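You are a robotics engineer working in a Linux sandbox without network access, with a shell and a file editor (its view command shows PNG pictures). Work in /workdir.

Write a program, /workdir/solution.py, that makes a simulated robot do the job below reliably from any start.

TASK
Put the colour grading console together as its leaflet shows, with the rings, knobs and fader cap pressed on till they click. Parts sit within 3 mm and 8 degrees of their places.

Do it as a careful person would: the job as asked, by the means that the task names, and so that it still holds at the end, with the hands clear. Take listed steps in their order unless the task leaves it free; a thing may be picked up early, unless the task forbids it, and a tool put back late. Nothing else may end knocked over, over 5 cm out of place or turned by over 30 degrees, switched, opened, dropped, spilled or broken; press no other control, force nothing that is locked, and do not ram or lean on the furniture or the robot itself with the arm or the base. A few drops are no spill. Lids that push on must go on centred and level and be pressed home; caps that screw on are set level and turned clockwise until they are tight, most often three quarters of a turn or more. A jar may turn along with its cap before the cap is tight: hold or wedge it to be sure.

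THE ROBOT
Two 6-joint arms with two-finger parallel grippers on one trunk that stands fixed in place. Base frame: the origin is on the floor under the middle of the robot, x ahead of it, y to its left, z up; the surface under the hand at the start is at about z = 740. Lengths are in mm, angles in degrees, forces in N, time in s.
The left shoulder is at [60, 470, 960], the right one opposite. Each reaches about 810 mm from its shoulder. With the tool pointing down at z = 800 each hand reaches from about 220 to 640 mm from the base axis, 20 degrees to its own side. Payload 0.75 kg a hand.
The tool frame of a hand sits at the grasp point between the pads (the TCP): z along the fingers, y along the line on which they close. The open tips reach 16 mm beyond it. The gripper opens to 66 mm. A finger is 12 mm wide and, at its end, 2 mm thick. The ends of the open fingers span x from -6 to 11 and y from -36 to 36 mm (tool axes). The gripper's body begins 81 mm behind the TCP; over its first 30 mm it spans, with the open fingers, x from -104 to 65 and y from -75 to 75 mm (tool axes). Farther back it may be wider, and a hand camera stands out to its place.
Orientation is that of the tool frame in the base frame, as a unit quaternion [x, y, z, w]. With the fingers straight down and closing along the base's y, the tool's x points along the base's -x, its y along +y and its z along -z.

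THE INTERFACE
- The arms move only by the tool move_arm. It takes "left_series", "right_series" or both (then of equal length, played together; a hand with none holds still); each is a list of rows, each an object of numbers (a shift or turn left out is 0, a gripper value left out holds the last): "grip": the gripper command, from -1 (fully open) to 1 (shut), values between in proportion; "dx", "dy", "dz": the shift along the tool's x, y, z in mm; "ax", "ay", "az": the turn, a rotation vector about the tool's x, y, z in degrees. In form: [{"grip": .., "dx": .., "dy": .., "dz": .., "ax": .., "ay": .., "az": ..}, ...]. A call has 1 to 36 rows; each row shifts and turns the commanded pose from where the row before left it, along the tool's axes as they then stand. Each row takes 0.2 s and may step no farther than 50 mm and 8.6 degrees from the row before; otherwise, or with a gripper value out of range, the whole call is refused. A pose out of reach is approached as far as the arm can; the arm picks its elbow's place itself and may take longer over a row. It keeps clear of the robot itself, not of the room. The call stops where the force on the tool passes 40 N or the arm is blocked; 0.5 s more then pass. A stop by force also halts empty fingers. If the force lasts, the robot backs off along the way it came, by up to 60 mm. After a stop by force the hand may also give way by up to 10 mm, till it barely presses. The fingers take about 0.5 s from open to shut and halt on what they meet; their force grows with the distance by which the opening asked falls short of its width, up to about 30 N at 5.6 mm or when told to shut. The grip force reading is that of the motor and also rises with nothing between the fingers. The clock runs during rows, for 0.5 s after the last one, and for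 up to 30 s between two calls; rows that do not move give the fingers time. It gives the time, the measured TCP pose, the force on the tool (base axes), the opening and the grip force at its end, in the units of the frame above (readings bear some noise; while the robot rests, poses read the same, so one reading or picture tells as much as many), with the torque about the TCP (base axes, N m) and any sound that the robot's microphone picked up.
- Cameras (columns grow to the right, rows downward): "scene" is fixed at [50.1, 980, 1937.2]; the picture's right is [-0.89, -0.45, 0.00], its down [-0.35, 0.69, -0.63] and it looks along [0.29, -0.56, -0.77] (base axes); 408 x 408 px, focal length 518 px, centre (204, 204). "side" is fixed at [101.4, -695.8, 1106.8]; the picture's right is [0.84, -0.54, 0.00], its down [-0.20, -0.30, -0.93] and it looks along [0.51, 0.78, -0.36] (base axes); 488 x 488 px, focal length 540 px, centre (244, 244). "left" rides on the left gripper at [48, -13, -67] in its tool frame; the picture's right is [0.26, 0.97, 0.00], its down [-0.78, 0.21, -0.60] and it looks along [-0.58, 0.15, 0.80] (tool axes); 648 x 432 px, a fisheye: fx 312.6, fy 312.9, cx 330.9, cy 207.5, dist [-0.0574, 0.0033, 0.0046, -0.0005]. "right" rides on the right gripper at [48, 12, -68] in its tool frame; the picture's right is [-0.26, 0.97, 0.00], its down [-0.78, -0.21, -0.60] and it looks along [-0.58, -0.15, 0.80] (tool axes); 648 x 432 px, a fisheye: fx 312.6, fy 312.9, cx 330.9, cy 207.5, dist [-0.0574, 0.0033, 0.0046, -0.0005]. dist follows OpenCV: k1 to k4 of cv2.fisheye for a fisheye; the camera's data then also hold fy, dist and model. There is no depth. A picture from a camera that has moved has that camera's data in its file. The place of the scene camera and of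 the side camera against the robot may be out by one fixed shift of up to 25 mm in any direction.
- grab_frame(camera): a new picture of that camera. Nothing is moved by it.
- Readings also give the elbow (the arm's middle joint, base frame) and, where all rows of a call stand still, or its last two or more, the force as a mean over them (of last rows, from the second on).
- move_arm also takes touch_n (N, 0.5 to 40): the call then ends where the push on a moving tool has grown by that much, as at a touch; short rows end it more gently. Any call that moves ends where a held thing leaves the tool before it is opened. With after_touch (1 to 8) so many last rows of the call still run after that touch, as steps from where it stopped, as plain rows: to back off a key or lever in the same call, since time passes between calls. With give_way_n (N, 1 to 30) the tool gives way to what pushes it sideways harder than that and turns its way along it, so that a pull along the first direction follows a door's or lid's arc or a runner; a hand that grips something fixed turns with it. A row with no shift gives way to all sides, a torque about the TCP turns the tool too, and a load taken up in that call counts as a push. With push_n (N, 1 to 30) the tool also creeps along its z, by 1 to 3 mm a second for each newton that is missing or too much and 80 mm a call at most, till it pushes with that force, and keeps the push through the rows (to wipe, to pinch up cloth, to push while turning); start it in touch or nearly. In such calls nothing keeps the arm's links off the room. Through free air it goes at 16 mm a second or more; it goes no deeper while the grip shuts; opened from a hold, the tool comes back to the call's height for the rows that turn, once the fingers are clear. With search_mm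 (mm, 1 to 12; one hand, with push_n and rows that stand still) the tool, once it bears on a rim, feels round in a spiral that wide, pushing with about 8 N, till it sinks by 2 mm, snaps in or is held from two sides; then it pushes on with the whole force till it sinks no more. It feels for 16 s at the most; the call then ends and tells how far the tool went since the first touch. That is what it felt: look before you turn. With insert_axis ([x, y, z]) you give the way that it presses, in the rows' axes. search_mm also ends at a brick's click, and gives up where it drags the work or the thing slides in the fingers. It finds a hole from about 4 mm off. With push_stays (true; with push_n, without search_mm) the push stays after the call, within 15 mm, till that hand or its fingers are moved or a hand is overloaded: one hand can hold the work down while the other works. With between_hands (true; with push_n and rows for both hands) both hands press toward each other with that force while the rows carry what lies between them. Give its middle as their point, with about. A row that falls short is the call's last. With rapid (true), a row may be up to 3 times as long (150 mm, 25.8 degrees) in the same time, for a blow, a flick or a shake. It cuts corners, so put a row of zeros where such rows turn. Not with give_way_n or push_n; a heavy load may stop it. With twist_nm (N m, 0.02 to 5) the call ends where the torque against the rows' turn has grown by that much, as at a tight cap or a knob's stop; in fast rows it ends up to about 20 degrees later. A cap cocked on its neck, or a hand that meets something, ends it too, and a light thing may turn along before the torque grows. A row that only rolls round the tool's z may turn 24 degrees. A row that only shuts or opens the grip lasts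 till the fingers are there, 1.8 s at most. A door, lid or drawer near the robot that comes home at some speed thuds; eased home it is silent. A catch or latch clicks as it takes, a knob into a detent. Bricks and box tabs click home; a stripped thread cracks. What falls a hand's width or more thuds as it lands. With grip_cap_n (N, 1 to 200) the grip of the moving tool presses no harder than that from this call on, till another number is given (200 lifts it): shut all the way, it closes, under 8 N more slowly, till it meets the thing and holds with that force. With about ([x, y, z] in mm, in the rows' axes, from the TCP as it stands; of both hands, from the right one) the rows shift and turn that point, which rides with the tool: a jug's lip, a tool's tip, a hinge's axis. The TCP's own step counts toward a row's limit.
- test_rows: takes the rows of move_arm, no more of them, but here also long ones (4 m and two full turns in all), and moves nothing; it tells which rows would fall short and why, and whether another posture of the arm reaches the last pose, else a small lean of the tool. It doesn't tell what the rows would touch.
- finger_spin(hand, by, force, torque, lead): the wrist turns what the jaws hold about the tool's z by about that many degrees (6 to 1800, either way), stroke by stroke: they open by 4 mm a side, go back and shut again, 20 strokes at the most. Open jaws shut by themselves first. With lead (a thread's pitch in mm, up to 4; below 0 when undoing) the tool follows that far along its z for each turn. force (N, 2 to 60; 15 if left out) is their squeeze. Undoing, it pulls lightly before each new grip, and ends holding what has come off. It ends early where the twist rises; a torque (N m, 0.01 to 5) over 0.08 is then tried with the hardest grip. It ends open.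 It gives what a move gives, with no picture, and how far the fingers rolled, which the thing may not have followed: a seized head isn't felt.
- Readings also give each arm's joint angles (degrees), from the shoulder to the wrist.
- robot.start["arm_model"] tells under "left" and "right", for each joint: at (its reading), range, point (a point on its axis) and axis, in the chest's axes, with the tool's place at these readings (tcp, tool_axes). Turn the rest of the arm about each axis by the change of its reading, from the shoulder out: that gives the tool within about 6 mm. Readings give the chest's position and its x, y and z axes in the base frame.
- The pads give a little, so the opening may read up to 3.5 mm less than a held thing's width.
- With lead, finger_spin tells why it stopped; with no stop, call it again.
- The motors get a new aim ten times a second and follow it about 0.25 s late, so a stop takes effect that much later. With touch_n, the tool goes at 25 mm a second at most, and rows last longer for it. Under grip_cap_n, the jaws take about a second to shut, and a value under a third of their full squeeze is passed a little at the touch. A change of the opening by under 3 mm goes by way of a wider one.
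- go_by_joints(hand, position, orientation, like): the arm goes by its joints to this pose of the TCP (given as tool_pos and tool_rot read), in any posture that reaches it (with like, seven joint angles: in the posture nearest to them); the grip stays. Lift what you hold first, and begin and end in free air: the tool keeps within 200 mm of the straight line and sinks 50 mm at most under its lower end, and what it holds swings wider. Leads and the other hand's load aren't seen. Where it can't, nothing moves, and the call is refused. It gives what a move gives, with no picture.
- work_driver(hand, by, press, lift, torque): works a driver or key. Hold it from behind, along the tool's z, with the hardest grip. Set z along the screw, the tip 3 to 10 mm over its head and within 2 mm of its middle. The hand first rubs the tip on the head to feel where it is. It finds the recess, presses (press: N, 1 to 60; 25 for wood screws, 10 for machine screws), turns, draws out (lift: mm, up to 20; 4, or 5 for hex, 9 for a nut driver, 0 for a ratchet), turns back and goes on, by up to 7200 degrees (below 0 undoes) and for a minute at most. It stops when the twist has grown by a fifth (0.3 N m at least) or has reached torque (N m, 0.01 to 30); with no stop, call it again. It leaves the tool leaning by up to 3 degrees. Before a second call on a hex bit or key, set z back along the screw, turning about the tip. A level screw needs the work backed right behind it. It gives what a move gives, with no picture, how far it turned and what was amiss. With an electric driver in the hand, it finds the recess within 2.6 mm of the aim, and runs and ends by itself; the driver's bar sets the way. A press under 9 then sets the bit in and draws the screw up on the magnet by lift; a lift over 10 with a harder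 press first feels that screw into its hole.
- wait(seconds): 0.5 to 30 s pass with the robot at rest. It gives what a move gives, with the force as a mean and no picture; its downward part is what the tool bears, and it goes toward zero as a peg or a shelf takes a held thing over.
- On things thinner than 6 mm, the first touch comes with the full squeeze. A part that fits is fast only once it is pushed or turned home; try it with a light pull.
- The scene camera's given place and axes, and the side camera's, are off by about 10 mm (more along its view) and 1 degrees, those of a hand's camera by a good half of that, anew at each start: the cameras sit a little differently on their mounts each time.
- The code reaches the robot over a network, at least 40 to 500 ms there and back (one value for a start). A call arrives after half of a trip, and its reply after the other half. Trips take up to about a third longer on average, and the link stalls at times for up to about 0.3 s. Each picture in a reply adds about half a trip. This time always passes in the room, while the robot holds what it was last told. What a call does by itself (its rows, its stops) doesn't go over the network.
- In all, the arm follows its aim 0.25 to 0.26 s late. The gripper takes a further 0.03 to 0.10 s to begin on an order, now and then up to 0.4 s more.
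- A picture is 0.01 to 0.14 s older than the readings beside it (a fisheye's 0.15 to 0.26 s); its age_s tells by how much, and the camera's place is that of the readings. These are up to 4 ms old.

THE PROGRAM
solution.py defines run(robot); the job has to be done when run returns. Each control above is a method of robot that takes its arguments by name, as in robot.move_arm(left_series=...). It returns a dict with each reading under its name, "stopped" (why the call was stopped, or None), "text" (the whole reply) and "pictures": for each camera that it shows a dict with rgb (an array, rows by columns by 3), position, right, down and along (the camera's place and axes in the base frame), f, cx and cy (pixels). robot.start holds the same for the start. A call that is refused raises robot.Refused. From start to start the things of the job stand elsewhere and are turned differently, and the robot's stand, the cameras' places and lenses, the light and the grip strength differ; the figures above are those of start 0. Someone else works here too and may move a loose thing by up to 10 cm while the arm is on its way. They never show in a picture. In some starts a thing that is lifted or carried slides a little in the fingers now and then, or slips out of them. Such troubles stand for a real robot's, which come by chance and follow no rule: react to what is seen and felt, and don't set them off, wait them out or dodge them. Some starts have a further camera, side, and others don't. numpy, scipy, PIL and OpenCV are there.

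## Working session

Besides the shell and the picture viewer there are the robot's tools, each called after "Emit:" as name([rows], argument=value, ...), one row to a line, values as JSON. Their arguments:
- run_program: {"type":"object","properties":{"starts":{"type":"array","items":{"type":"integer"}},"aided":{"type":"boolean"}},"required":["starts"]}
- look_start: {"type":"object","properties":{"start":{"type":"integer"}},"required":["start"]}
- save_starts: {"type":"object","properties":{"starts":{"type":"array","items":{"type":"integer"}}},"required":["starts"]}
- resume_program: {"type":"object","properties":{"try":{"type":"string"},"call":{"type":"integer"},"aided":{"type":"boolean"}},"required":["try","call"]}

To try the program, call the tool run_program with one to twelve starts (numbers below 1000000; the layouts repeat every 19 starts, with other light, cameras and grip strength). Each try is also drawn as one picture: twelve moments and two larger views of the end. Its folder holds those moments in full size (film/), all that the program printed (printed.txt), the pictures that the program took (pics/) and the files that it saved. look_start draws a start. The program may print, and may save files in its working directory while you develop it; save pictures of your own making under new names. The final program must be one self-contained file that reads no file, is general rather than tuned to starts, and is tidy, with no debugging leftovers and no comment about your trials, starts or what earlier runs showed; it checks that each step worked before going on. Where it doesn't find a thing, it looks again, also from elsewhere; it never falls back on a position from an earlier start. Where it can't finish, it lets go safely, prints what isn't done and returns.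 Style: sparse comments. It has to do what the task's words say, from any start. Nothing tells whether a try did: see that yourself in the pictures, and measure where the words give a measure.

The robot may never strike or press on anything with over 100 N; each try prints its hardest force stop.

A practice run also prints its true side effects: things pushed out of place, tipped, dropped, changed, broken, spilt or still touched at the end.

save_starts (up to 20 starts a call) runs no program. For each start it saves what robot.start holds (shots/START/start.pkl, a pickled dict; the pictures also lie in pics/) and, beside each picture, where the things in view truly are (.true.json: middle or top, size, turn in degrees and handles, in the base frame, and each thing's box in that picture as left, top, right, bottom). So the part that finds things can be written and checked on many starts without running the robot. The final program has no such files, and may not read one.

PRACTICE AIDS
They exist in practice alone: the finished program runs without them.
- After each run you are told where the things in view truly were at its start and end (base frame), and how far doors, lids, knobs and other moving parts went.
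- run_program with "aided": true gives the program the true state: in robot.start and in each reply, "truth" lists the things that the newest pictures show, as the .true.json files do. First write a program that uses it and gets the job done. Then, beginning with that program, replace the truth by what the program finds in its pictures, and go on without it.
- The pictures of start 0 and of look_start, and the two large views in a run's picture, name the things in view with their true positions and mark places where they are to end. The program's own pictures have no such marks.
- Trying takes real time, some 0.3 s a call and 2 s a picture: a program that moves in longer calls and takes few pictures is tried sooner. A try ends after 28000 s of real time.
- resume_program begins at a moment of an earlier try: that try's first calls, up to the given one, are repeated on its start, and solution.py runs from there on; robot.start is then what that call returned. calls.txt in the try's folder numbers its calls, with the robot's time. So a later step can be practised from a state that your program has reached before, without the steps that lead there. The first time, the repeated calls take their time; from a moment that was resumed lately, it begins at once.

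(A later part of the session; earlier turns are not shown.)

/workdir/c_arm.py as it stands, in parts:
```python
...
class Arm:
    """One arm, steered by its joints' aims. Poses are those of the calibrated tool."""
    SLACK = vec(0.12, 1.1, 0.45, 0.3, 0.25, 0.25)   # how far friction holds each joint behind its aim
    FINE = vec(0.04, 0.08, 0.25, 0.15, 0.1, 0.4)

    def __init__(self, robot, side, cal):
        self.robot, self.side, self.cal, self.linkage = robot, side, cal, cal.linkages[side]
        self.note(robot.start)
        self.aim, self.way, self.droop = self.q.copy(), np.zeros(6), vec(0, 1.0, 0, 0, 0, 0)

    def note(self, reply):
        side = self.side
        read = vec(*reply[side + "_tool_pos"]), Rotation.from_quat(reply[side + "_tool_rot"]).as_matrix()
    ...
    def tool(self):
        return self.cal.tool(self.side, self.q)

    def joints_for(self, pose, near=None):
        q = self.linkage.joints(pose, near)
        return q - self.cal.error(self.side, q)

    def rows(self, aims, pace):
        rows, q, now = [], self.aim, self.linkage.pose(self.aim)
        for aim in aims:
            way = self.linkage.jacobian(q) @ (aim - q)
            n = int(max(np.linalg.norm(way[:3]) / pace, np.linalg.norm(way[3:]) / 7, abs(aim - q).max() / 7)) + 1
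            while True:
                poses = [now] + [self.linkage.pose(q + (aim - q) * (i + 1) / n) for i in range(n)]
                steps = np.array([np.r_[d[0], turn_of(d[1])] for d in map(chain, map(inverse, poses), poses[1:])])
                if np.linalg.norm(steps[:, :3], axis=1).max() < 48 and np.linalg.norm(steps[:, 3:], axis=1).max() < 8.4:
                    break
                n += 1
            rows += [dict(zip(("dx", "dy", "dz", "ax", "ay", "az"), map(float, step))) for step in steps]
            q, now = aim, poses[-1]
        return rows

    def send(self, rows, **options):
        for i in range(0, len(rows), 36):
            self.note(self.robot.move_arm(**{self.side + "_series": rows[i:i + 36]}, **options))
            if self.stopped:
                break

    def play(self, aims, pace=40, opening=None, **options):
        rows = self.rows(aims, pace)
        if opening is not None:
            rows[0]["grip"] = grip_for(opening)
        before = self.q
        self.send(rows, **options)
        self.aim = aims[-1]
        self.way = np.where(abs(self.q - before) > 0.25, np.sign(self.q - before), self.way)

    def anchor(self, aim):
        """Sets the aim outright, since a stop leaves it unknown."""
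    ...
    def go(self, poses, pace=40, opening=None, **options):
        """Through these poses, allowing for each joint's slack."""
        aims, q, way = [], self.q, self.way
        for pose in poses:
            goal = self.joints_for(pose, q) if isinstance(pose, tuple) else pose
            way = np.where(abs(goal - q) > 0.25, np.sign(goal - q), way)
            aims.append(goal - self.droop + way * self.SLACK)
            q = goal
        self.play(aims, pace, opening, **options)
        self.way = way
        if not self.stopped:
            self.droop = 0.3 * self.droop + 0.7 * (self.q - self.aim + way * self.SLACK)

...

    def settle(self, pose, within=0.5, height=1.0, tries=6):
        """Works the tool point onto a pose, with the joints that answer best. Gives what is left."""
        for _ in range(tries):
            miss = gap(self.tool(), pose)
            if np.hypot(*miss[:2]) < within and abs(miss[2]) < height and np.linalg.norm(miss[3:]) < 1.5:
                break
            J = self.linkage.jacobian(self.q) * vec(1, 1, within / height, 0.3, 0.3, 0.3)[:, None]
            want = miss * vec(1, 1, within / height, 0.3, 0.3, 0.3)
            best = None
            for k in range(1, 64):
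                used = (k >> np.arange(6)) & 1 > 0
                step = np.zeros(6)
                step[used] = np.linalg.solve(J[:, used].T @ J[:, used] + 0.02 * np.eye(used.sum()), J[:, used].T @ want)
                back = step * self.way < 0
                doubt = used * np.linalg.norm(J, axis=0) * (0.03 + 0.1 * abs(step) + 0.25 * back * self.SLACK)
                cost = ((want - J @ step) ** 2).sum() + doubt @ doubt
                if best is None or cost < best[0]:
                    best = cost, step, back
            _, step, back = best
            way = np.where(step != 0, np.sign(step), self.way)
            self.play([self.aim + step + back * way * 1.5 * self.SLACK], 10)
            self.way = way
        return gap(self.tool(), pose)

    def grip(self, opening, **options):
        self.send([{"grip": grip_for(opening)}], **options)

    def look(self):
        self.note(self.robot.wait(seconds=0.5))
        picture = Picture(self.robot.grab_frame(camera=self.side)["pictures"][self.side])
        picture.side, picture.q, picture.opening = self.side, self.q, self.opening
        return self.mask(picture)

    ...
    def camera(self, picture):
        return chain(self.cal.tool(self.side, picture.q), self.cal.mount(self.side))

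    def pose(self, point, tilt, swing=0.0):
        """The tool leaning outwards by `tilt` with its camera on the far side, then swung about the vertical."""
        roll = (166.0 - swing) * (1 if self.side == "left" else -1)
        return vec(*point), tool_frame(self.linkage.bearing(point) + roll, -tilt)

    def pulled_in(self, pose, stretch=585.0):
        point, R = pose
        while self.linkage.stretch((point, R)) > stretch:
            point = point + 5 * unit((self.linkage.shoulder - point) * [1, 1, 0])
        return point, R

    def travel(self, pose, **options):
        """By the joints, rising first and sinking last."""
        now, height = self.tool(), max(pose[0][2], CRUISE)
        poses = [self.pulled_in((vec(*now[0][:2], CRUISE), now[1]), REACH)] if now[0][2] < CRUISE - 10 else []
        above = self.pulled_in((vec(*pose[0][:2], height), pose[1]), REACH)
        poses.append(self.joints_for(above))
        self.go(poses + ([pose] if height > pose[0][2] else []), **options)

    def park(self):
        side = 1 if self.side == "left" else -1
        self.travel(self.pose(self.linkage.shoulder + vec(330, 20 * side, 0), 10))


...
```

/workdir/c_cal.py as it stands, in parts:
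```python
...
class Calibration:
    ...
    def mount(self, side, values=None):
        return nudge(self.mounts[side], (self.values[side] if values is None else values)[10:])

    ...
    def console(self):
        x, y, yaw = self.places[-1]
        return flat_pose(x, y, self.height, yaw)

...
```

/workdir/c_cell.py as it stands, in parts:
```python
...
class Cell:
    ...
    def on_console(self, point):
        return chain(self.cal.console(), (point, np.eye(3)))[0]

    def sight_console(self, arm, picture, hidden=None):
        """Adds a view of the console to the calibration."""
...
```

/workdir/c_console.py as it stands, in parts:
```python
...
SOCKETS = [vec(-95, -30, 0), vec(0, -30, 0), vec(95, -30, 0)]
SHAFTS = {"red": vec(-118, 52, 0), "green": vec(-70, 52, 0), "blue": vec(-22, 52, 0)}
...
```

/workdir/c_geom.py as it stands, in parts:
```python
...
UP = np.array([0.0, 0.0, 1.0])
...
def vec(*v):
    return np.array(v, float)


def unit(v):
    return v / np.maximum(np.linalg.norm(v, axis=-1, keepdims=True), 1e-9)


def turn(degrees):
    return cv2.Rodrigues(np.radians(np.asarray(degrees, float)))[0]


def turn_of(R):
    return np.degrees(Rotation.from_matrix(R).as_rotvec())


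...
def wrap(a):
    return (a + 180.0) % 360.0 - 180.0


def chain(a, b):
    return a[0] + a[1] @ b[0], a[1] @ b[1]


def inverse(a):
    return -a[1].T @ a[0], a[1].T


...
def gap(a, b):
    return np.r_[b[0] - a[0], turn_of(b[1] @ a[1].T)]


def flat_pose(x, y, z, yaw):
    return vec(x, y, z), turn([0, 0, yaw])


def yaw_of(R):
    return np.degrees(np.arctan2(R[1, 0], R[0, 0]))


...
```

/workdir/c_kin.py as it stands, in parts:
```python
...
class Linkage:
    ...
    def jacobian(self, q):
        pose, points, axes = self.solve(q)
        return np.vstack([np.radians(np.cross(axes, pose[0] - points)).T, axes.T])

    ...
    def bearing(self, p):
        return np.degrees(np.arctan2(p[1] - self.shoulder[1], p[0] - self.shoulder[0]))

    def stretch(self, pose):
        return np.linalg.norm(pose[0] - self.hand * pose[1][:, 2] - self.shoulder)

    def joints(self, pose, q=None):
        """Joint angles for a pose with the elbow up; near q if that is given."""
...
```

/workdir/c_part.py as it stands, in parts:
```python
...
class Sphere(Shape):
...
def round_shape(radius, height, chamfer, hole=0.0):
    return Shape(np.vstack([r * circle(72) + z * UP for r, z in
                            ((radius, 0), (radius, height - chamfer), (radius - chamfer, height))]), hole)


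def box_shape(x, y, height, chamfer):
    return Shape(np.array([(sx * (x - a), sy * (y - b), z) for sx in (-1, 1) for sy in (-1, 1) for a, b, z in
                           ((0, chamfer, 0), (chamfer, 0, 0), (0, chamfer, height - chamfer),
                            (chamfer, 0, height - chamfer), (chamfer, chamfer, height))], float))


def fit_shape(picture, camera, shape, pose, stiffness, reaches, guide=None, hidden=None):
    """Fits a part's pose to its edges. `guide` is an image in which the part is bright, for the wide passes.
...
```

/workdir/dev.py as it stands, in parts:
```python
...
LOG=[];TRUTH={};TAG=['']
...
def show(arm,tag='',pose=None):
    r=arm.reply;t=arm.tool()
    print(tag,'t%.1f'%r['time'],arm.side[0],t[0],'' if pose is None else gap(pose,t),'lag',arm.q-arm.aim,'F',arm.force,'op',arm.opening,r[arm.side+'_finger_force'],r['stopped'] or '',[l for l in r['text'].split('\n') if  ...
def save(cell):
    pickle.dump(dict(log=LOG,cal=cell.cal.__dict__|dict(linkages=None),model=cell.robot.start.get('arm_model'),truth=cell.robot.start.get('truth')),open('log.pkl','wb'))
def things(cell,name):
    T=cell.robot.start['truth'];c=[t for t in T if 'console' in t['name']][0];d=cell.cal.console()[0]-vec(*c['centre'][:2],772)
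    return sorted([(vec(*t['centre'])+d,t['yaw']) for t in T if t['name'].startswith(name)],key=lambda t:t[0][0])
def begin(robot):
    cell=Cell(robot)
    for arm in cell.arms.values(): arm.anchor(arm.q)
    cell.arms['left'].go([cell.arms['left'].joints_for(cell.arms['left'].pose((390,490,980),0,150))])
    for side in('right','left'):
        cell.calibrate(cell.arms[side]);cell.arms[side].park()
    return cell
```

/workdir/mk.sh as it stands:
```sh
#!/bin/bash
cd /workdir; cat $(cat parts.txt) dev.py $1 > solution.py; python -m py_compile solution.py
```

View /workdir/tmp/a.png

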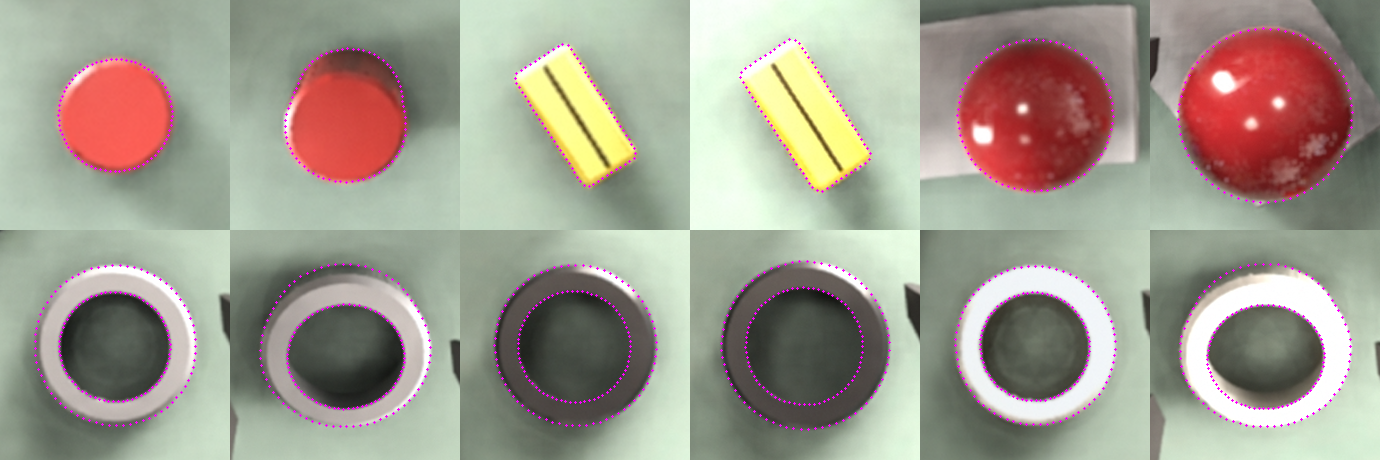

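```bash
cd /workdir; cat > e4.py <<'EOF'
def run(robot):
    cell=Cell(robot);R=cell.arms['right'];R.anchor(R.q);cell.arms['left'].anchor(cell.arms['left'].q)
    for point,tilt in(((520,-100,0),5),((580,-20,0),30)):
      for name,step,nrow,still,opt in(('3x1',3,1,0,{}),('3x1+3still',3,1,3,{}),('3x6',3,6,0,{}),('0.3x1',.3,1,0,{}),('0',0,1,0,{}),('touch',3,1,0,dict(touch_n=20))):
        R.travel(R.pose(vec(*point)+960*UP,tilt));R.travel(R.pose(vec(*point)+900*UP,tilt));E=[];Q=[];W=[]
        for i in range(12):
            c=R.linkage.pose(R.aim);aim=R.linkage.joints((c[0]-step*UP,c[1]),R.aim);d=c[1].T@(-step*UP)/nrow
            R.send([dict(dx=d[0],dy=d[1],dz=d[2])]*nrow+[{}]*still,**opt);R.aim=aim
            Q.append(R.q-R.aim);E.append(turn([0,0,-R.linkage.bearing(c[0])])@gap(R.linkage.pose(R.aim),R.linkage.pose(R.q))[:3])
            if name=='3x1':
                R.note(robot.wait(seconds=1));W.append(R.q-R.aim-Q[-1])
        print(tilt,name,'err',np.mean(E,0),np.std(E,0),'q',np.mean(Q,0),np.std(Q,0));print('    ',np.array(E)[:,0],np.array(E)[:,1])
        if W: print('   wait',np.mean(W,0),np.std(W,0))
EOF
./mk.sh e4.py
```

```text
(no output)
```

Emit:
run_program(starts=[1], aided=true)

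```text
start 1: the program ran to its end; ended at 297 s after 194 calls; force stops 0; side effects: none; picture: runs/006_start1/film.png
truly, at the start (base frame, mm): grading console case middle [481.0, -88.0, 763.0], turned -100.0 degrees; trackball middle [388.0, 125.0, 765.0], turned -92.0 degrees; trackball middle [458.0, 122.0, 765.0], turned -92.0 degrees; trackball middle [528.0, 120.0, 765.0], turned -92.0 degrees; black trackball ring middle [624.0, -304.0, 749.0], turned 98.0 degrees; grey trackball ring middle [412.0, -320.0, 749.0], turned 111.0 degrees; white trackball ring middle [544.0, -337.0, 749.0], turned 88.0 degrees; red trim knob middle [527.0, 234.0, 749.0], turned 53.0 degrees; green trim knob middle [622.0, 129.0, 749.0], turned 106.0 degrees; blue trim knob middle [445.0, 199.0, 749.0], turned 87.0 degrees; yellow fader cap middle [690.0, 153.0, 749.0], turned -23.0 degrees; ball rest middle [458.0, 122.0, 744.0], turned -92.0 degrees
truly, at the end (base frame, mm): grading console case middle [481.0, -88.0, 763.0], turned -100.0 degrees; trackball middle [388.0, 125.0, 765.0], turned -92.0 degrees; trackball middle [458.0, 122.0, 765.0], turned -92.0 degrees; trackball middle [528.0, 120.0, 765.0], turned -92.0 degrees; black trackball ring middle [624.0, -304.0, 749.0], turned 98.0 degrees; grey trackball ring middle [412.0, -320.0, 749.0], turned 111.0 degrees; white trackball ring middle [544.0, -337.0, 749.0], turned 88.0 degrees; red trim knob middle [527.0, 234.0, 749.0], turned 53.0 degrees; green trim knob middle [622.0, 129.0, 749.0], turned 106.0 degrees; blue trim knob middle [445.0, 199.0, 749.0], turned 87.0 degrees; yellow fader cap middle [690.0, 153.0, 749.0], turned -23.0 degrees; grading console leaflet middle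 [778.0, -122.0, 873.0], turned -87.0 degrees; ball rest middle [458.0, 122.0, 744.0], turned -92.0 degrees
```

```bash
cd /workdir; cat runs/006*/out.txt
```

```text
5 3x1 err [-1.18  1.08 -4.47] [0.48 0.73 0.9 ] q [ 0.1   0.69 -0.5   0.02  0.61  0.07] [0.06 0.11 0.24 0.04 0.15 0.05]
     [-1.5  -1.9  -1.48 -0.75 -1.16 -1.21 -0.69 -0.23 -1.92 -1.17 -0.77 -1.33] [2.46 1.99 2.04 1.48 1.15 1.07 0.78 0.55 0.49 0.64 0.2  0.13]
   wait [-0.01  0.03  0.09  0.   -0.06  0.  ] [0.01 0.03 0.05 0.02 0.05 0.02]
5 3x1+3still err [-1.38  0.2  -5.13] [0.7  0.12 1.18] q [ 0.09  0.44  0.11 -0.2   0.1   0.26] [0.01 0.14 0.43 0.02 0.24 0.05]
     [-0.18 -0.42 -0.6  -0.66 -2.13 -1.48 -1.62 -2.21 -2.14 -1.47 -1.78 -1.94] [ 0.35  0.18  0.44  0.22  0.27  0.13 -0.02  0.19 -0.    0.13  0.24  0.22]
5 3x6 err [-0.34 -1.13 -6.48] [1.03 0.48 0.81] q [-0.08  1.15 -1.02 -0.09  0.76 -0.13] [0.04 0.42 0.75 0.05 0.36 0.03]
     [-2.01 -1.62 -0.9  -1.31 -0.21 -1.04 -0.75  0.53  1.06  1.03  0.58  0.62] [-1.89 -1.71 -1.42 -1.46 -1.2  -1.15 -1.12 -1.13 -1.07 -0.79 -0.55 -0.05]
5 0.3x1 err [ 1.29  1.97 -7.85] [0.15 0.35 0.5 ] q [ 0.2   1.95 -2.28 -0.02  1.32  0.17] [0.04 0.05 0.18 0.02 0.15 0.07]
     [1.05 1.13 1.23 1.23 1.31 1.21 1.28 1.29 1.22 1.29 1.62 1.56] [2.57 2.5  2.3  2.16 2.1  1.94 1.88 1.74 1.79 1.73 1.49 1.41]
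5 0 err [ 1.35  1.67 -5.28] [0.18 0.13 1.21] q [ 0.17  1.58 -2.03 -0.02  1.23  0.02] [0.01 0.14 0.05 0.03 0.06 0.01]
     [1.79 1.48 1.46 1.46 1.39 1.39 1.31 1.24 1.24 1.17 1.17 1.09] [1.27 1.66 1.66 1.66 1.72 1.72 1.64 1.7  1.7  1.76 1.76 1.82]
5 touch err [ 1.75  1.6  -5.03] [0.59 0.18 0.94] q [ 0.13  1.61 -2.15  0.06  1.21  0.21] [0.01 0.14 0.41 0.03 0.23 0.04]
     [1.69 2.61 2.24 2.02 2.56 2.22 2.17 1.17 1.09 1.11 1.05 1.1 ] [1.96 1.85 1.89 1.57 1.5  1.53 1.45 1.48 1.41 1.4  1.61 1.54]
30 3x1 err [ 2.41  0.02 -7.75] [0.66 0.17 1.21] q [ 0.12  2.23 -3.13 -0.61  1.62  0.86] [0.01 0.27 0.55 0.04 0.25 0.07]
     [3.11 3.44 3.53 2.73 2.86 1.47 1.96 2.2  2.03 2.05 1.84 1.74] [-0.39 -0.02  0.05  0.07  0.08  0.19  0.29  0.11 -0.12 -0.13 -0.07  0.14]
   wait [ 0.01  0.05  0.04  0.   -0.02  0.01] [0.01 0.02 0.04 0.03 0.04 0.04]
30 3x1+3still err [ 1.71  0.49 -7.11] [0.49 0.23 0.84] q [ 0.09  2.35 -3.57 -0.44  2.2   0.67] [0.01 0.13 0.29 0.05 0.15 0.08]
     [0.38 1.26 2.   2.06 2.21 1.78 2.12 2.13 1.78 1.36 1.8  1.58] [1.07 0.85 0.48 0.42 0.42 0.39 0.35 0.21 0.39 0.36 0.47 0.45]
30 3x6 err [ -1.49   0.12 -16.45] [1.78 0.32 1.69] q [ 0.05  2.09 -1.49 -0.29  1.14  0.18] [0.03 0.65 1.38 0.07 0.68 0.16]
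     [ 2.18  0.32 -0.03 -0.51 -1.78 -0.78 -1.85 -1.47 -2.64 -3.73 -4.2  -3.45] [ 0.66  0.67  0.44  0.18  0.22  0.02  0.01 -0.03 -0.11 -0.2   0.06 -0.45]
30 0.3x1 err [ -3.09   0.21 -11.01] [0.38 0.14 0.49] q [ 0.09 -0.11  1.94 -0.25 -0.79  0.08] [0.01 0.19 0.38 0.01 0.18 0.03]
     [-4.   -3.3  -3.23 -3.15 -2.99 -2.94 -3.15 -3.12 -3.1  -2.99 -2.84 -2.26] [ 0.27  0.33  0.4   0.34  0.34  0.28  0.2   0.18  0.05  0.06  0.07 -0.03]
30 0 err [-1.69 -1.75 -9.2 ] [0.04 0.35 0.96] q [-0.16  1.13 -0.86 -0.06  0.98 -0.  ] [0.03 0.07 0.05 0.02 0.06 0.01]
     [-1.64 -1.68 -1.75 -1.7  -1.65 -1.66 -1.62 -1.74 -1.72 -1.66 -1.74 -1.68] [-2.21 -2.28 -2.21 -2.   -1.91 -1.64 -1.56 -1.57 -1.57 -1.5  -1.29 -1.22]
30 touch err [-2.41 -1.07 -8.37] [0.8  0.21 1.62] q [-0.01  0.13  1.04 -0.3  -0.35 -0.02] [0.01 0.26 0.53 0.1  0.25 0.09]
     [-2.39 -2.15 -2.22 -1.76 -0.99 -1.84 -1.69 -2.18 -3.45 -3.75 -3.33 -3.14] [-1.17 -1.01 -0.95 -0.98 -1.08 -1.28 -1.27 -1.37 -1.18 -0.55 -1.02 -0.94]
```

```bash
cd /workdir; cat > e4.py <<'EOF'
def run(robot):
    cell=Cell(robot);R=cell.arms['right'];R.anchor(R.q);cell.arms['left'].anchor(cell.arms['left'].q);K=R.linkage
    def line(tag):
        q=np.array(R.reply['right_joint angles'])[K.used];w=lambda q:K.stretch(K.pose(q))
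        print(tag,'t%.1f'%R.reply['time'],q-R.aim,'stretch aim %.1f joint %+.1f pose %+.1f'%(w(R.aim),w(q)-w(R.aim),w(R.q)-w(R.aim)),[l for l in R.reply['text'].split('\n') if not l.startswith(('left','right','chest','time'))] or '')
    for point,tilt in(((470,-150,0),5),((570,-30,0),30)):
      R.travel(R.pulled_in(R.pose(vec(*point)+900*UP,tilt)))
      for name,step,nrow in(('3x1',3,1),('3x6',3,6)):
        R.anchor(K.joints(R.pose(vec(*point)+920*UP,tilt)));line('anchor')
        for i in range(12):
            c=K.pose(R.aim);aim=K.joints((c[0]-step*UP,c[1]),R.aim);d=c[1].T@(-step*UP)/nrow
            R.send([dict(dx=d[0],dy=d[1],dz=d[2])]*nrow);R.aim=aim;line(name)
        R.anchor(R.aim);line('re-anchor')
      for i in range(8):
        R.anchor(K.joints(R.pose(vec(*point)+(880-3*i)*UP,tilt)));line('J')
EOF
./mk.sh e4.py
```

```text
(no output)
```

Emit:
run_program(starts=[1], aided=true)

```text
start 1: the program ran to its end; ended at 118 s after 76 calls; force stops 0; side effects: none; picture: runs/007_start1/film.png
truly, at the start (base frame, mm): grading console case middle [481.0, -88.0, 763.0], turned -100.0 degrees; trackball middle [388.0, 125.0, 765.0], turned -92.0 degrees; trackball middle [458.0, 122.0, 765.0], turned -92.0 degrees; trackball middle [528.0, 120.0, 765.0], turned -92.0 degrees; black trackball ring middle [624.0, -304.0, 749.0], turned 98.0 degrees; grey trackball ring middle [412.0, -320.0, 749.0], turned 111.0 degrees; white trackball ring middle [544.0, -337.0, 749.0], turned 88.0 degrees; red trim knob middle [527.0, 234.0, 749.0], turned 53.0 degrees; green trim knob middle [622.0, 129.0, 749.0], turned 106.0 degrees; blue trim knob middle [445.0, 199.0, 749.0], turned 87.0 degrees; yellow fader cap middle [690.0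, 153.0, 749.0], turned -23.0 degrees; ball rest middle [458.0, 122.0, 744.0], turned -92.0 degrees
truly, at the end (base frame, mm): grading console case middle [408.0, -98.0, 763.0], turned -100.0 degrees; trackball middle [388.0, 125.0, 765.0], turned -92.0 degrees; trackball middle [458.0, 122.0, 765.0], turned -92.0 degrees; trackball middle [528.0, 120.0, 765.0], turned -92.0 degrees; black trackball ring middle [624.0, -304.0, 749.0], turned 98.0 degrees; grey trackball ring middle [412.0, -320.0, 749.0], turned 111.0 degrees; white trackball ring middle [544.0, -337.0, 749.0], turned 88.0 degrees; red trim knob middle [527.0, 234.0, 749.0], turned 53.0 degrees; green trim knob middle [622.0, 129.0, 749.0], turned 106.0 degrees; blue trim knob middle [445.0, 199.0, 749.0], turned 87.0 degrees; yellow fader cap middle [690.0, 153.0, 749.0], turned -23.0 degrees; ball rest middle [458.0, 122.0, 744.0], turned -92.0 degrees; grading console leaflet middle [778.0, -122.0, 873.0], turned -87.0 degrees; red film gate middle [575.0, -468.0, 760.0], turned -5.0 degrees
```

```bash
cd /workdir; cat runs/007*/out.txt
```

```text
anchor t8.2 [ 0.01  1.52  0.96  0.28 -0.5  -0.13] stretch aim 527.6 joint -2.5 pose -2.6 
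3x1 t9.4 [ 0.01  1.37  0.32 -0.12  0.29 -0.02] stretch aim 526.7 joint -0.8 pose -1.0 
3x1 t10.6 [ 0.01  1.23  0.08 -0.12  0.17 -0.01] stretch aim 525.8 joint -0.2 pose -0.3 
3x1 t11.7 [ 0.01  1.08 -0.15 -0.13  0.45  0.01] stretch aim 524.9 joint +0.4 pose +0.4 
3x1 t12.9 [ 0.01  0.92 -0.17 -0.13  0.43  0.02] stretch aim 524.1 joint +0.4 pose +0.4 
3x1 t14.0 [ 0.01  0.76 -0.38 -0.14  0.5   0.03] stretch aim 523.2 joint +1.0 pose +0.9 
3x1 t15.2 [ 0.01  0.6  -0.19 -0.14  0.37  0.04] stretch aim 522.4 joint +0.5 pose +0.4 
3x1 t16.4 [ 0.01  0.43 -0.19 -0.14  0.44  0.05] stretch aim 521.6 joint +0.5 pose +0.5 
3x1 t17.5 [ 0.01  0.55 -0.38 -0.15  0.51  0.06] stretch aim 520.8 joint +1.0 pose +0.9 
3x1 t18.7 [ 0.01  0.37 -0.16 -0.15  0.37  0.08] stretch aim 520.1 joint +0.4 pose +0.5 
3x1 t19.9 [ 0.01  0.39 -0.34 -0.16  0.43  0.09] stretch aim 519.3 joint +0.9 pose +0.8 
3x1 t21.0 [ 0.01  0.5  -0.41 -0.16  0.49  0.1 ] stretch aim 518.6 joint +1.1 pose +1.0 
3x1 t22.2 [ 0.01  0.41 -0.17 -0.17  0.44  0.11] stretch aim 517.8 joint +0.5 pose +0.5 
re-anchor t23.3 [ 0.01  0.51 -0.17 -0.17  0.44  0.11] stretch aim 517.8 joint +0.5 pose +0.4 
anchor t24.6 [ 0.01  2.62  0.66 -0.12 -0.3  -0.03] stretch aim 527.6 joint -1.7 pose -1.8 
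3x6 t26.8 [ 0.01  2.37  0.22 -0.12  0.29 -0.02] stretch aim 526.7 joint -0.6 pose -0.6 
3x6 t28.9 [ 0.01  2.23 -0.12 -0.12  0.47 -0.01] stretch aim 525.8 joint +0.3 pose +0.3 
3x6 t31.1 [ 0.01  1.98 -0.45 -0.13  0.55  0.01] stretch aim 524.9 joint +1.2 pose +1.0 
3x6 t33.3 [ 0.01  1.82 -0.67 -0.13  0.73  0.02] stretch aim 524.1 joint +1.8 pose +1.8 
3x6 t35.4 [ 0.01  1.66 -0.58 -0.14  0.5   0.03] stretch aim 523.2 joint +1.5 pose +1.4 
3x6 t37.6 [ 0.01  1.4  -0.39 -0.14  0.47  0.04] stretch aim 522.4 joint +1.0 pose +1.0 
3x6 t39.8 [ 0.01  1.23 -0.59 -0.14  0.54  0.05] stretch aim 521.6 joint +1.6 pose +1.5 
3x6 t41.9 [ 0.01  1.15 -0.78 -0.15  0.81  0.06] stretch aim 520.8 joint +2.1 pose +2.0 
3x6 t44.1 [ 0.11  0.97 -0.96 -0.15  0.87  0.08] stretch aim 520.1 joint +2.6 pose +2.5 
3x6 t46.2 [ 0.11  1.09 -1.14 -0.16  0.83  0.09] stretch aim 519.3 joint +3.1 pose +2.9 
3x6 t48.4 [ 0.11  0.9  -1.01 -0.16  0.69  0.1 ] stretch aim 518.6 joint +2.7 pose +2.8 
3x6 t50.6 [ 0.11  1.01 -1.07 -0.17  0.84  0.11] stretch aim 517.8 joint +2.9 pose +2.9 
re-anchor t51.7 [ 0.11  1.01 -0.47 -0.17  0.54  0.11] stretch aim 517.8 joint +1.3 pose +1.2 
J t52.9 [ 0.11  0.75 -0.31 -0.17  0.45  0.13] stretch aim 516.9 joint +0.9 pose +0.8 
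J t54.1 [ 0.11  0.54 -0.16 -0.18  0.4   0.14] stretch aim 516.2 joint +0.4 pose +0.5 
J t55.3 [ 0.11  0.34 -0.2  -0.18  0.44  0.15] stretch aim 515.6 joint +0.6 pose +0.5 
J t56.4 [ 0.11  0.33 -0.24 -0.19  0.49  0.16] stretch aim 514.9 joint +0.7 pose +0.7 
J t57.6 [ 0.11  0.41 -0.36 -0.19  0.53  0.17] stretch aim 514.3 joint +1.0 pose +1.0 
J t58.8 [ 0.11  0.39 -0.28 -0.2   0.47  0.19] stretch aim 513.7 joint +0.8 pose +0.7 
J t59.9 [ 0.11  0.47 -0.3  -0.2   0.5   0.2 ] stretch aim 513.1 joint +0.8 pose +0.8 
J t61.1 [ 0.11  0.45 -0.3  -0.21  0.44  0.21] stretch aim 512.5 joint +0.9 pose +0.7 
anchor t64.4 [ 0.12  0.32  1.32  0.18 -0.52 -0.38] stretch aim 592.1 joint -1.5 pose -1.5 
3x1 t65.5 [ 0.02  0.33  0.53  0.13  0.05 -0.27] stretch aim 591.4 joint -0.6 pose -0.6 
3x1 t66.7 [ 0.02  0.32  0.47  0.08  0.01 -0.17] stretch aim 590.8 joint -0.6 pose -0.5 
3x1 t67.8 [ 0.02  0.2   0.73  0.03 -0.14 -0.17] stretch aim 590.2 joint -0.9 pose -0.9 
3x1 t69.0 [ 0.02  0.27  0.61 -0.03 -0.2  -0.16] stretch aim 589.5 joint -0.8 pose -0.8 
3x1 t70.1 [ 0.02  0.13  0.72 -0.08 -0.17 -0.06] stretch aim 588.9 joint -0.9 pose -1.0 
3x1 t71.3 [ 0.02  0.28  0.44 -0.13  0.05 -0.06] stretch aim 588.3 joint -0.6 pose -0.6 
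3x1 t72.5 [ 0.02  0.12  0.59 -0.08  0.06 -0.06] stretch aim 587.8 joint -0.8 pose -0.8 
3x1 t73.7 [ 0.02  0.15  0.45 -0.14  0.06 -0.06] stretch aim 587.2 joint -0.6 pose -0.6 
3x1 t74.8 [ 0.02  0.07  0.63 -0.09 -0.05 -0.16] stretch aim 586.6 joint -0.8 pose -0.9 
3x1 t76.0 [ 0.02  0.18  0.53 -0.04  0.03 -0.16] stretch aim 586.1 joint -0.7 pose -0.8 
3x1 t77.3 [ 0.02  0.18  0.44  0.    0.11 -0.16] stretch aim 585.6 joint -0.6 pose -0.6 
3x1 t78.5 [ 0.02  0.37  0.27 -0.05  0.18 -0.06] stretch aim 585.1 joint -0.4 pose -0.4 
re-anchor t79.7 [ 0.02  0.37  0.27 -0.05  0.18 -0.06] stretch aim 585.1 joint -0.4 pose -0.4 
anchor t81.0 [ 0.02  1.72  0.92  0.28 -0.42 -0.48] stretch aim 592.1 joint -1.0 pose -1.1 
3x6 t83.2 [ 0.02  1.63  0.13  0.13  0.15 -0.37] stretch aim 591.4 joint -0.1 pose -0.2 
3x6 t85.4 [ 0.02  1.62 -0.33  0.08  0.51 -0.27] stretch aim 590.8 joint +0.4 pose +0.3 
3x6 t87.5 [ 0.02  1.5  -0.37  0.03  0.56 -0.17] stretch aim 590.2 joint +0.4 pose +0.4 
3x6 t89.7 [ 0.02  1.47 -0.49 -0.03  0.6  -0.06] stretch aim 589.5 joint +0.6 pose +0.6 
3x6 t91.9 [ 0.02  1.33 -0.18 -0.08  0.43  0.04] stretch aim 588.9 joint +0.2 pose +0.2 
3x6 t94.0 [ 0.02  1.38 -1.06 -0.13  1.05  0.14] stretch aim 588.3 joint +1.3 pose +1.3 
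3x6 t96.2 [ 0.02  1.22 -1.01 -0.08  0.96 -0.06] stretch aim 587.8 joint +1.3 pose +1.3 
3x6 t98.3 [ 0.02  1.15 -0.55 -0.04  0.76 -0.06] stretch aim 587.2 joint +0.7 pose +0.7 
3x6 t100.5 [ 0.02  1.07 -0.97 -0.09  0.95  0.04] stretch aim 586.6 joint +1.3 pose +1.2 
3x6 t102.6 [ 0.02  0.88 -0.97 -0.14  1.03  0.14] stretch aim 586.1 joint +1.3 pose +1.2 
3x6 t104.8 [ 0.02  0.98 -1.26 -0.2   1.41  0.14] stretch aim 585.6 joint +1.7 pose +1.6 
3x6 t107.0 [ 0.02  0.97 -1.13 -0.25  1.28  0.24] stretch aim 585.1 joint +1.5 pose +1.6 
re-anchor t108.2 [ 0.02  0.77  0.17 -0.05  0.18 -0.06] stretch aim 585.1 joint -0.2 pose -0.3 
J t109.4 [ 0.02  0.62  0.   -0.03  0.19 -0.13] stretch aim 584.4 joint -0.0 pose -0.1 
J t110.5 [ 0.02  0.5   0.07 -0.08  0.25 -0.03] stretch aim 584.0 joint -0.1 pose -0.2 
J t111.7 [ 0.02  0.46  0.04 -0.14  0.09 -0.04] stretch aim 583.5 joint -0.1 pose -0.1 
J t112.9 [ 0.02  0.53 -0.06 -0.1   0.23 -0.04] stretch aim 583.1 joint +0.1 pose +0.1 
J t114.1 [ 0.02  0.38  0.14 -0.15  0.27 -0.04] stretch aim 582.6 joint -0.2 pose -0.2 
J t115.2 [ 0.02  0.43  0.06 -0.11  0.2  -0.05] stretch aim 582.2 joint -0.1 pose -0.2 
J t116.4 [ 0.02  0.47  0.09 -0.17  0.22 -0.05] stretch aim 581.8 joint -0.1 pose -0.1 
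J t117.6 [ 0.02  0.5  -0.06 -0.13  0.23 -0.06] stretch aim 581.5 joint +0.1 pose +0.0 
```

```bash
cd /workdir; sed -n '3,6p;19,21p' runs/007*/calls.txt | cut -c1-420
```

```text
3 7.0 s move_arm
4 8.2 s go_by_joints
5 9.4 s move_arm
6 10.6 s move_arm
19 26.8 s move_arm
20 28.9 s move_arm
21 31.1 s move_arm
```

View /workdir/runs/007_start1/film.png

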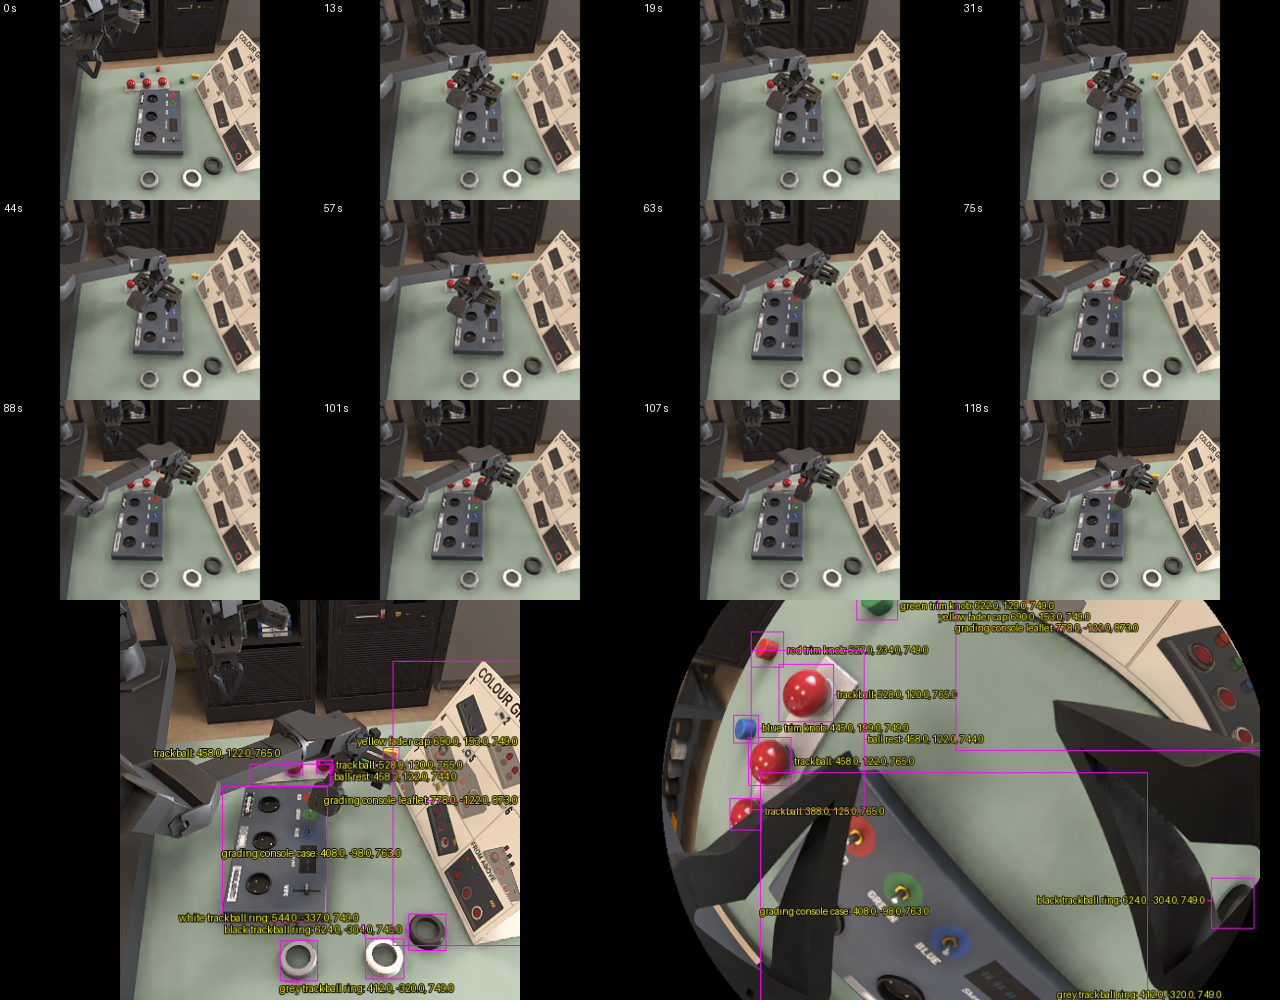

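```bash
cd /workdir; cat > e4.py <<'EOF'
def run(robot):
    cell=Cell(robot);R=cell.arms['right'];R.anchor(R.q);K=R.linkage
    R.travel(R.pose((400,-300,960),10));home=R.aim
    for key,v in(('dx',.04),('dx',.14),('dx',.06),('dy',.04),('dy',.34),('ay',.04),('ay',.014),('ay',.06),('az',.04),('az',.14)):
        R.anchor(home);a=K.pose(R.q)
        for i in range(4): R.send([{key:v}]*36)
        d=chain(inverse(a),K.pose(R.q));print(key,v,round(v*144,2),d[0],turn_of(d[1]))
EOF
./mk.sh e4.py
```

```text
(no output)
```

Emit:
run_program(starts=[1], aided=true)

```text
start 1: the program ran to its end; ended at 345 s after 52 calls; force stops 0; side effects: none; picture: runs/008_start1/film.png
truly, at the start (base frame, mm): grading console case middle [481.0, -88.0, 763.0], turned -100.0 degrees; trackball middle [388.0, 125.0, 765.0], turned -92.0 degrees; trackball middle [458.0, 122.0, 765.0], turned -92.0 degrees; trackball middle [528.0, 120.0, 765.0], turned -92.0 degrees; black trackball ring middle [624.0, -304.0, 749.0], turned 98.0 degrees; grey trackball ring middle [412.0, -320.0, 749.0], turned 111.0 degrees; white trackball ring middle [544.0, -337.0, 749.0], turned 88.0 degrees; red trim knob middle [527.0, 234.0, 749.0], turned 53.0 degrees; green trim knob middle [622.0, 129.0, 749.0], turned 106.0 degrees; blue trim knob middle [445.0, 199.0, 749.0], turned 87.0 degrees; yellow fader cap middle [690.0, 153.0, 749.0], turned -23.0 degrees; ball rest middle [458.0, 122.0, 744.0], turned -92.0 degrees
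truly, at the end (base frame, mm): grading console case middle [481.0, -88.0, 763.0], turned -100.0 degrees; trackball middle [388.0, 125.0, 765.0], turned -92.0 degrees; trackball middle [458.0, 122.0, 765.0], turned -92.0 degrees; trackball middle [528.0, 120.0, 765.0], turned -92.0 degrees; black trackball ring middle [624.0, -304.0, 749.0], turned 98.0 degrees; grey trackball ring middle [412.0, -320.0, 749.0], turned 111.0 degrees; white trackball ring middle [544.0, -337.0, 749.0], turned 88.0 degrees; red trim knob middle [527.0, 234.0, 749.0], turned 53.0 degrees; green trim knob middle [622.0, 129.0, 749.0], turned 106.0 degrees; blue trim knob middle [445.0, 199.0, 749.0], turned 87.0 degrees; yellow fader cap middle [690.0, 153.0, 749.0], turned -23.0 degrees; brass thumb nut middle [440.0, -475.0, 747.0], turned 90.0 degrees; ball rest middle [458.0, 122.0, 744.0], turned -92.0 degrees; brass thumb nut middle [500.0, -475.0, 747.0], turned 90.0 degrees; red film gate middle [575.0, -468.0, 760.0], turned -5.0 degrees; white guide roller middle [433.0, -540.0, 752.0], turned -90.0 degrees
```

```bash
cd /workdir; cat runs/008*/out.txt
```

```text
dx 0.04 5.76 [-0.51 -0.09 -2.02] [-0.15  0.41  0.03]
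dx 0.14 20.16 [13.52  0.09 -5.12] [-0.15  0.76  0.15]
dx 0.06 8.64 [12.21 -0.04 -8.41] [-0.25  1.34 -0.07]
dy 0.04 5.76 [-1.65  0.73 -2.42] [-0.09  0.36  0.11]
dy 0.34 48.96 [-0.25 40.88 -4.65] [-0.19  0.79 -0.13]
ay 0.04 5.76 [-1.63 -1.91 -0.27] [-0.51  5.77 -0.13]
ay 0.014 2.02 [ 1.8  -0.41  2.71] [-0.14  0.35 -0.18]
ay 0.06 8.64 [1.52 0.08 6.22] [ 0.28  7.45 -0.08]
az 0.04 5.76 [ 2.04  0.31 -0.3 ] [-0.06 -0.26  5.5 ]
az 0.14 20.16 [-1.97  9.72  0.2 ] [ 2.67  0.47 15.52]
```

```bash
cd /workdir; python - <<'EOF'
s=open('c_arm.py').read()
a=s.index("    def rows(self");b=s.index("    def send(")
s=s[:a]+'''    def rows(self, aims, pace):
        """Rows through these aims. The robot rounds shifts to 0.1 mm, so each row makes up for the last."""
        rows, q = [], self.aim
        for aim in aims:
            rates = [self.linkage.jacobian(q + (aim - q) * t) @ (aim - q) for t in np.linspace(0, 1, 5)]
            n = int(max(max(np.linalg.norm(r[:3]) / pace, np.linalg.norm(r[3:]) / 7.5) for r in rates)) + 1
            for i in range(n):
                shift, R = chain(inverse(self.command), self.linkage.pose(q + (aim - q) * (i + 1) / n))
                step = np.r_[shift.round(1), turn_of(R).round(2)]
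                self.command = chain(self.command, (step[:3], turn(step[3:])))
                rows.append(dict(zip(("dx", "dy", "dz", "ax", "ay", "az"), step.tolist())))
            q = aim
        return rows

'''+s[b:]
s=s.replace("        self.aim = aim\n\n    def go","        self.aim, self.command = aim, pose\n\n    def go")
s=s.replace("vec(0, 1.0, 0, 0, 0, 0)\n","vec(0, 1.3, 0, 0, 0.2, 0)\n        self.anchor(self.aim)\n")
s=s.replace("0.3 * self.droop + 0.7 * (","0.5 * self.droop + 0.5 * (")
s=s.replace("    FINE = vec(0.04, 0.08, 0.25, 0.15, 0.1, 0.4)\n","")
s=s.replace("SLACK = vec(0.12, 1.1, 0.45, 0.3, 0.25, 0.25)","SLACK = vec(0.1, 1.1, 0.35, 0.2, 0.2, 0.2)")
a=s.index("    def settle(self");b=s.index("    def grip(")
s=s[:a]+'''    def settle(self, pose, within=0.5, height=1.5, tries=6):
        """Works the tool point onto a pose: sideways with the wrist, in height with the shoulder."""
        stuck = np.zeros(6, bool)
        for _ in range(tries):
            miss = gap(self.tool(), pose)
            if np.hypot(*miss[:2]) < within and abs(miss[2]) < height:
                break
            J, step = self.linkage.jacobian(self.q), np.zeros(6)
            if np.hypot(*miss[:2]) > 4 or np.linalg.norm(miss[3:]) > 2.5:
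                step = self.joints_for(pose, self.q) - self.q
            else:
                used = [3, 4, 5] + [1] * int(abs(miss[2]) > height)
                rows = [0, 1, 5] + [2] * int(abs(miss[2]) > height)
                step[used] = np.linalg.lstsq(np.vstack([J[rows][:, used], 0.2 * np.eye(len(used))]),
                                             np.r_[miss[rows], np.zeros(len(used))], rcond=None)[0]
            step[abs(step) * np.linalg.norm(J, axis=0) < 0.3] = 0
            way, before = np.where(step != 0, np.sign(step), self.way), self.q
            kick = (way != self.way) * 1.2 + (stuck & (way == self.way)) * 0.4
            self.play([self.aim + step + np.sign(step) * kick * self.SLACK], 10)
            self.way, stuck = way, (step != 0) & ((self.q - before) * way < 0.06)
            print("      settle", miss[:3], step, self.q - before)
        return gap(self.tool(), pose)

'''+s[b:]
s=s.replace("        self.way = np.where(abs(self.q - before) > 0.25, np.sign(self.q - before), self.way)\n","").replace("        before = self.q\n        self.send(rows","        self.send(rows")
open('c_arm.py','w').write(s)
s=open('dev.py').read()
s=s.replace("    for arm in cell.arms.values(): arm.anchor(arm.q)\n","")
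s+='''
KNOB=round_shape(11,19,1.2);RING=round_shape(28.55,18,2.1,19.2);CAP=box_shape(17,8,19,1);BALL=Sphere(19.7)
def dpick(cell,arm,name,tilt,swing=0,at=None,k=0):
    shape=KNOB if 'trim' in name else RING if 'track ' in name+' ' or 'ring' in name else CAP if 'yellow' in name else BALL
    p,yaw=things(cell,name)[k] if at is None else at;z=cell.cal.height-32+(25 if shape is BALL else 0) if at is None else p[2];part=flat_pose(p[0],p[1],z,yaw);TAG[0]=name
    def grasp():
        pose=arm.pose(part[0],tilt,swing)
        if shape is CAP: pose=(pose[0],turn([0,0,wrap(2*(yaw_of(part[1])+swing-yaw_of(pose[1][:,1:])-90))/2])@pose[1])
        tip=part[0]+UP*(-6 if shape is BALL else 4)
        return tip-pose[1]@vec(3,0,17)-(pose[1][:,2]*[1,1,0])/-pose[1][2,2]*(-6 if shape is BALL else -7),pose[1]
    g=grasp();arm.travel((g[0]+35*UP,g[1]),opening=66 if shape in(RING,BALL) or swing==90 else 40);P=arm.look()
    part,share,vis=fit_shape(P,arm.camera(P),shape,part,vec(.05,.05,3,30,30,.1),(14,10,7,4,2,2));print(name,part[0],share,vis)
    g=grasp();arm.line((g[0]+6*UP,g[1]));arm.settle((g[0]+6*UP,g[1]),1,4);arm.line(g);show(arm,'down',g)
    held=chain(inverse(arm.tool()),part);arm.grip(0);show(arm,'grip',g)
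    arm.line((g[0]+35*UP,g[1]));P=arm.look();h0=held
    held=(held[0]-[0,chain(held,(shape.middle,np.eye(3)))[0][1],0],held[1])
    held,share,vis=fit_shape(P,cell.cal.mount(arm.side),shape,held,vec(.3,.3,.5,1,1,1),(8,5,3,2,2));print('held',h0[0],gap(h0,held),share,vis);LOG[-1]['held']=held
    return shape,held
def dhover(cell,arm,shape,held,spot,up,yaw=None):
    R=arm.tool()[1];now=chain(arm.tool(),held);t=cell.on_console(spot)
    a=arm.linkage.bearing(t)-arm.linkage.bearing(now[0]) if yaw is None else wrap(2*(yaw-yaw_of(now[1])))/2
    Rp=turn([0,0,yaw_of(now[1])+a])
    def at(offset): return chain((cell.on_console(spot)+offset,Rp),inverse(held))
    arm.travel(at(UP*(up+20)));arm.anchor(arm.aim);TAG[0]='hover';P=arm.look()
    def hidden(points,eye):
        c=chain(inverse(cell.cal.console()),chain(arm.tool(),held));m=chain(c,(shape.middle,np.eye(3)))[0]
        return np.linalg.norm(np.cross(unit(points-eye),m-eye),axis=1)<np.hypot(shape.radius,shape.height/2)+1
    r=cell.sight_console(arm,P,hidden);print('hover',r and (r[0],r[1].hits,r[1].share),cell.cal.places[-1])
    return at
def dpush(arm,pose,newtons,tag):
    d=arm.droop.copy();goal=arm.joints_for(pose,arm.q)-arm.droop+arm.way*arm.SLACK;goal[1]+=np.degrees(newtons*np.hypot(*(pose[0]-arm.linkage.shoulder)[:2])/250e3)
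    arm.play([goal],5);show(arm,tag,pose)
def dleave(arm,opening):
    t=arm.tool();dpush(arm,t,0,'ease');arm.grip(opening);t=arm.tool();arm.line((t[0]+40*UP,t[1]));TAG[0]='left';arm.look()
'''
open('dev.py','w').write(s)
EOF
cat > e5.py <<'EOF'
def run(robot):
    cell=begin(robot);L,R=cell.arms['left'],cell.arms['right']
    try:
        for colour,tilt,offs in(('red',18,(3,2,1.5,1,.5,0)),('green',30,(-2.5,-2,-1.5,-1,0)),('blue',43,(0,))):
            shape,held=dpick(cell,L,colour+' trim',tilt);at=dhover(cell,L,shape,held,SHAFTS[colour],14)
            side=np.cross(UP,unit((at(UP)[0]-L.linkage.shoulder)*[1,1,0]))
            for o in offs:
                L.line(at(side*o+UP*24));L.line(at(side*o+UP*17));L.settle(at(side*o+UP*17),.4,2);show(L,'above %g'%o,at(UP*14))
                p=at(side*o+UP*10);c=L.linkage.pose(L.aim);L.play([L.linkage.joints((c[0]+UP*(p[0][2]-L.tool()[0][2]),c[1]),L.aim)],3);show(L,'  try',at(UP*14))
                if gap(at(UP*14),L.tool())[2]<-2.5: break
            for f in(0,5,10,15,20,25,30): dpush(L,at(UP*2),f,'push %d'%f)
            dleave(L,40)
        L.park()
        for colour,k,tilt,offs in(('grey',1,5,(4,3,2,1,0)),('white',2,0,(0,))):
            shape,held=dpick(cell,R,colour+' trackball ring',tilt);at=dhover(cell,R,shape,held,SOCKETS[k],10)
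            side=np.cross(UP,unit((at(UP)[0]-R.linkage.shoulder)*[1,1,0]))
            for o in offs:
                R.line(at(side*o+UP*18));R.line(at(side*o+UP*10));R.settle(at(side*o+UP*10),.4,2);show(R,'above %g'%o,at(UP*0))
                p=at(side*o+UP*0);c=R.linkage.pose(R.aim);R.play([R.linkage.joints((c[0]+UP*(p[0][2]-R.tool()[0][2]),c[1]),R.aim)],3);show(R,'  try',at(UP*0))
                if gap(at(UP*0),R.tool())[2]<3: break
            for f in(0,5,10,15,20,25,30): dpush(R,at(UP*0),f,'push %d'%f)
            dleave(R,66)
        R.park()
    finally: save(cell)
EOF
./mk.sh e5.py
```

```text
(no output)
```

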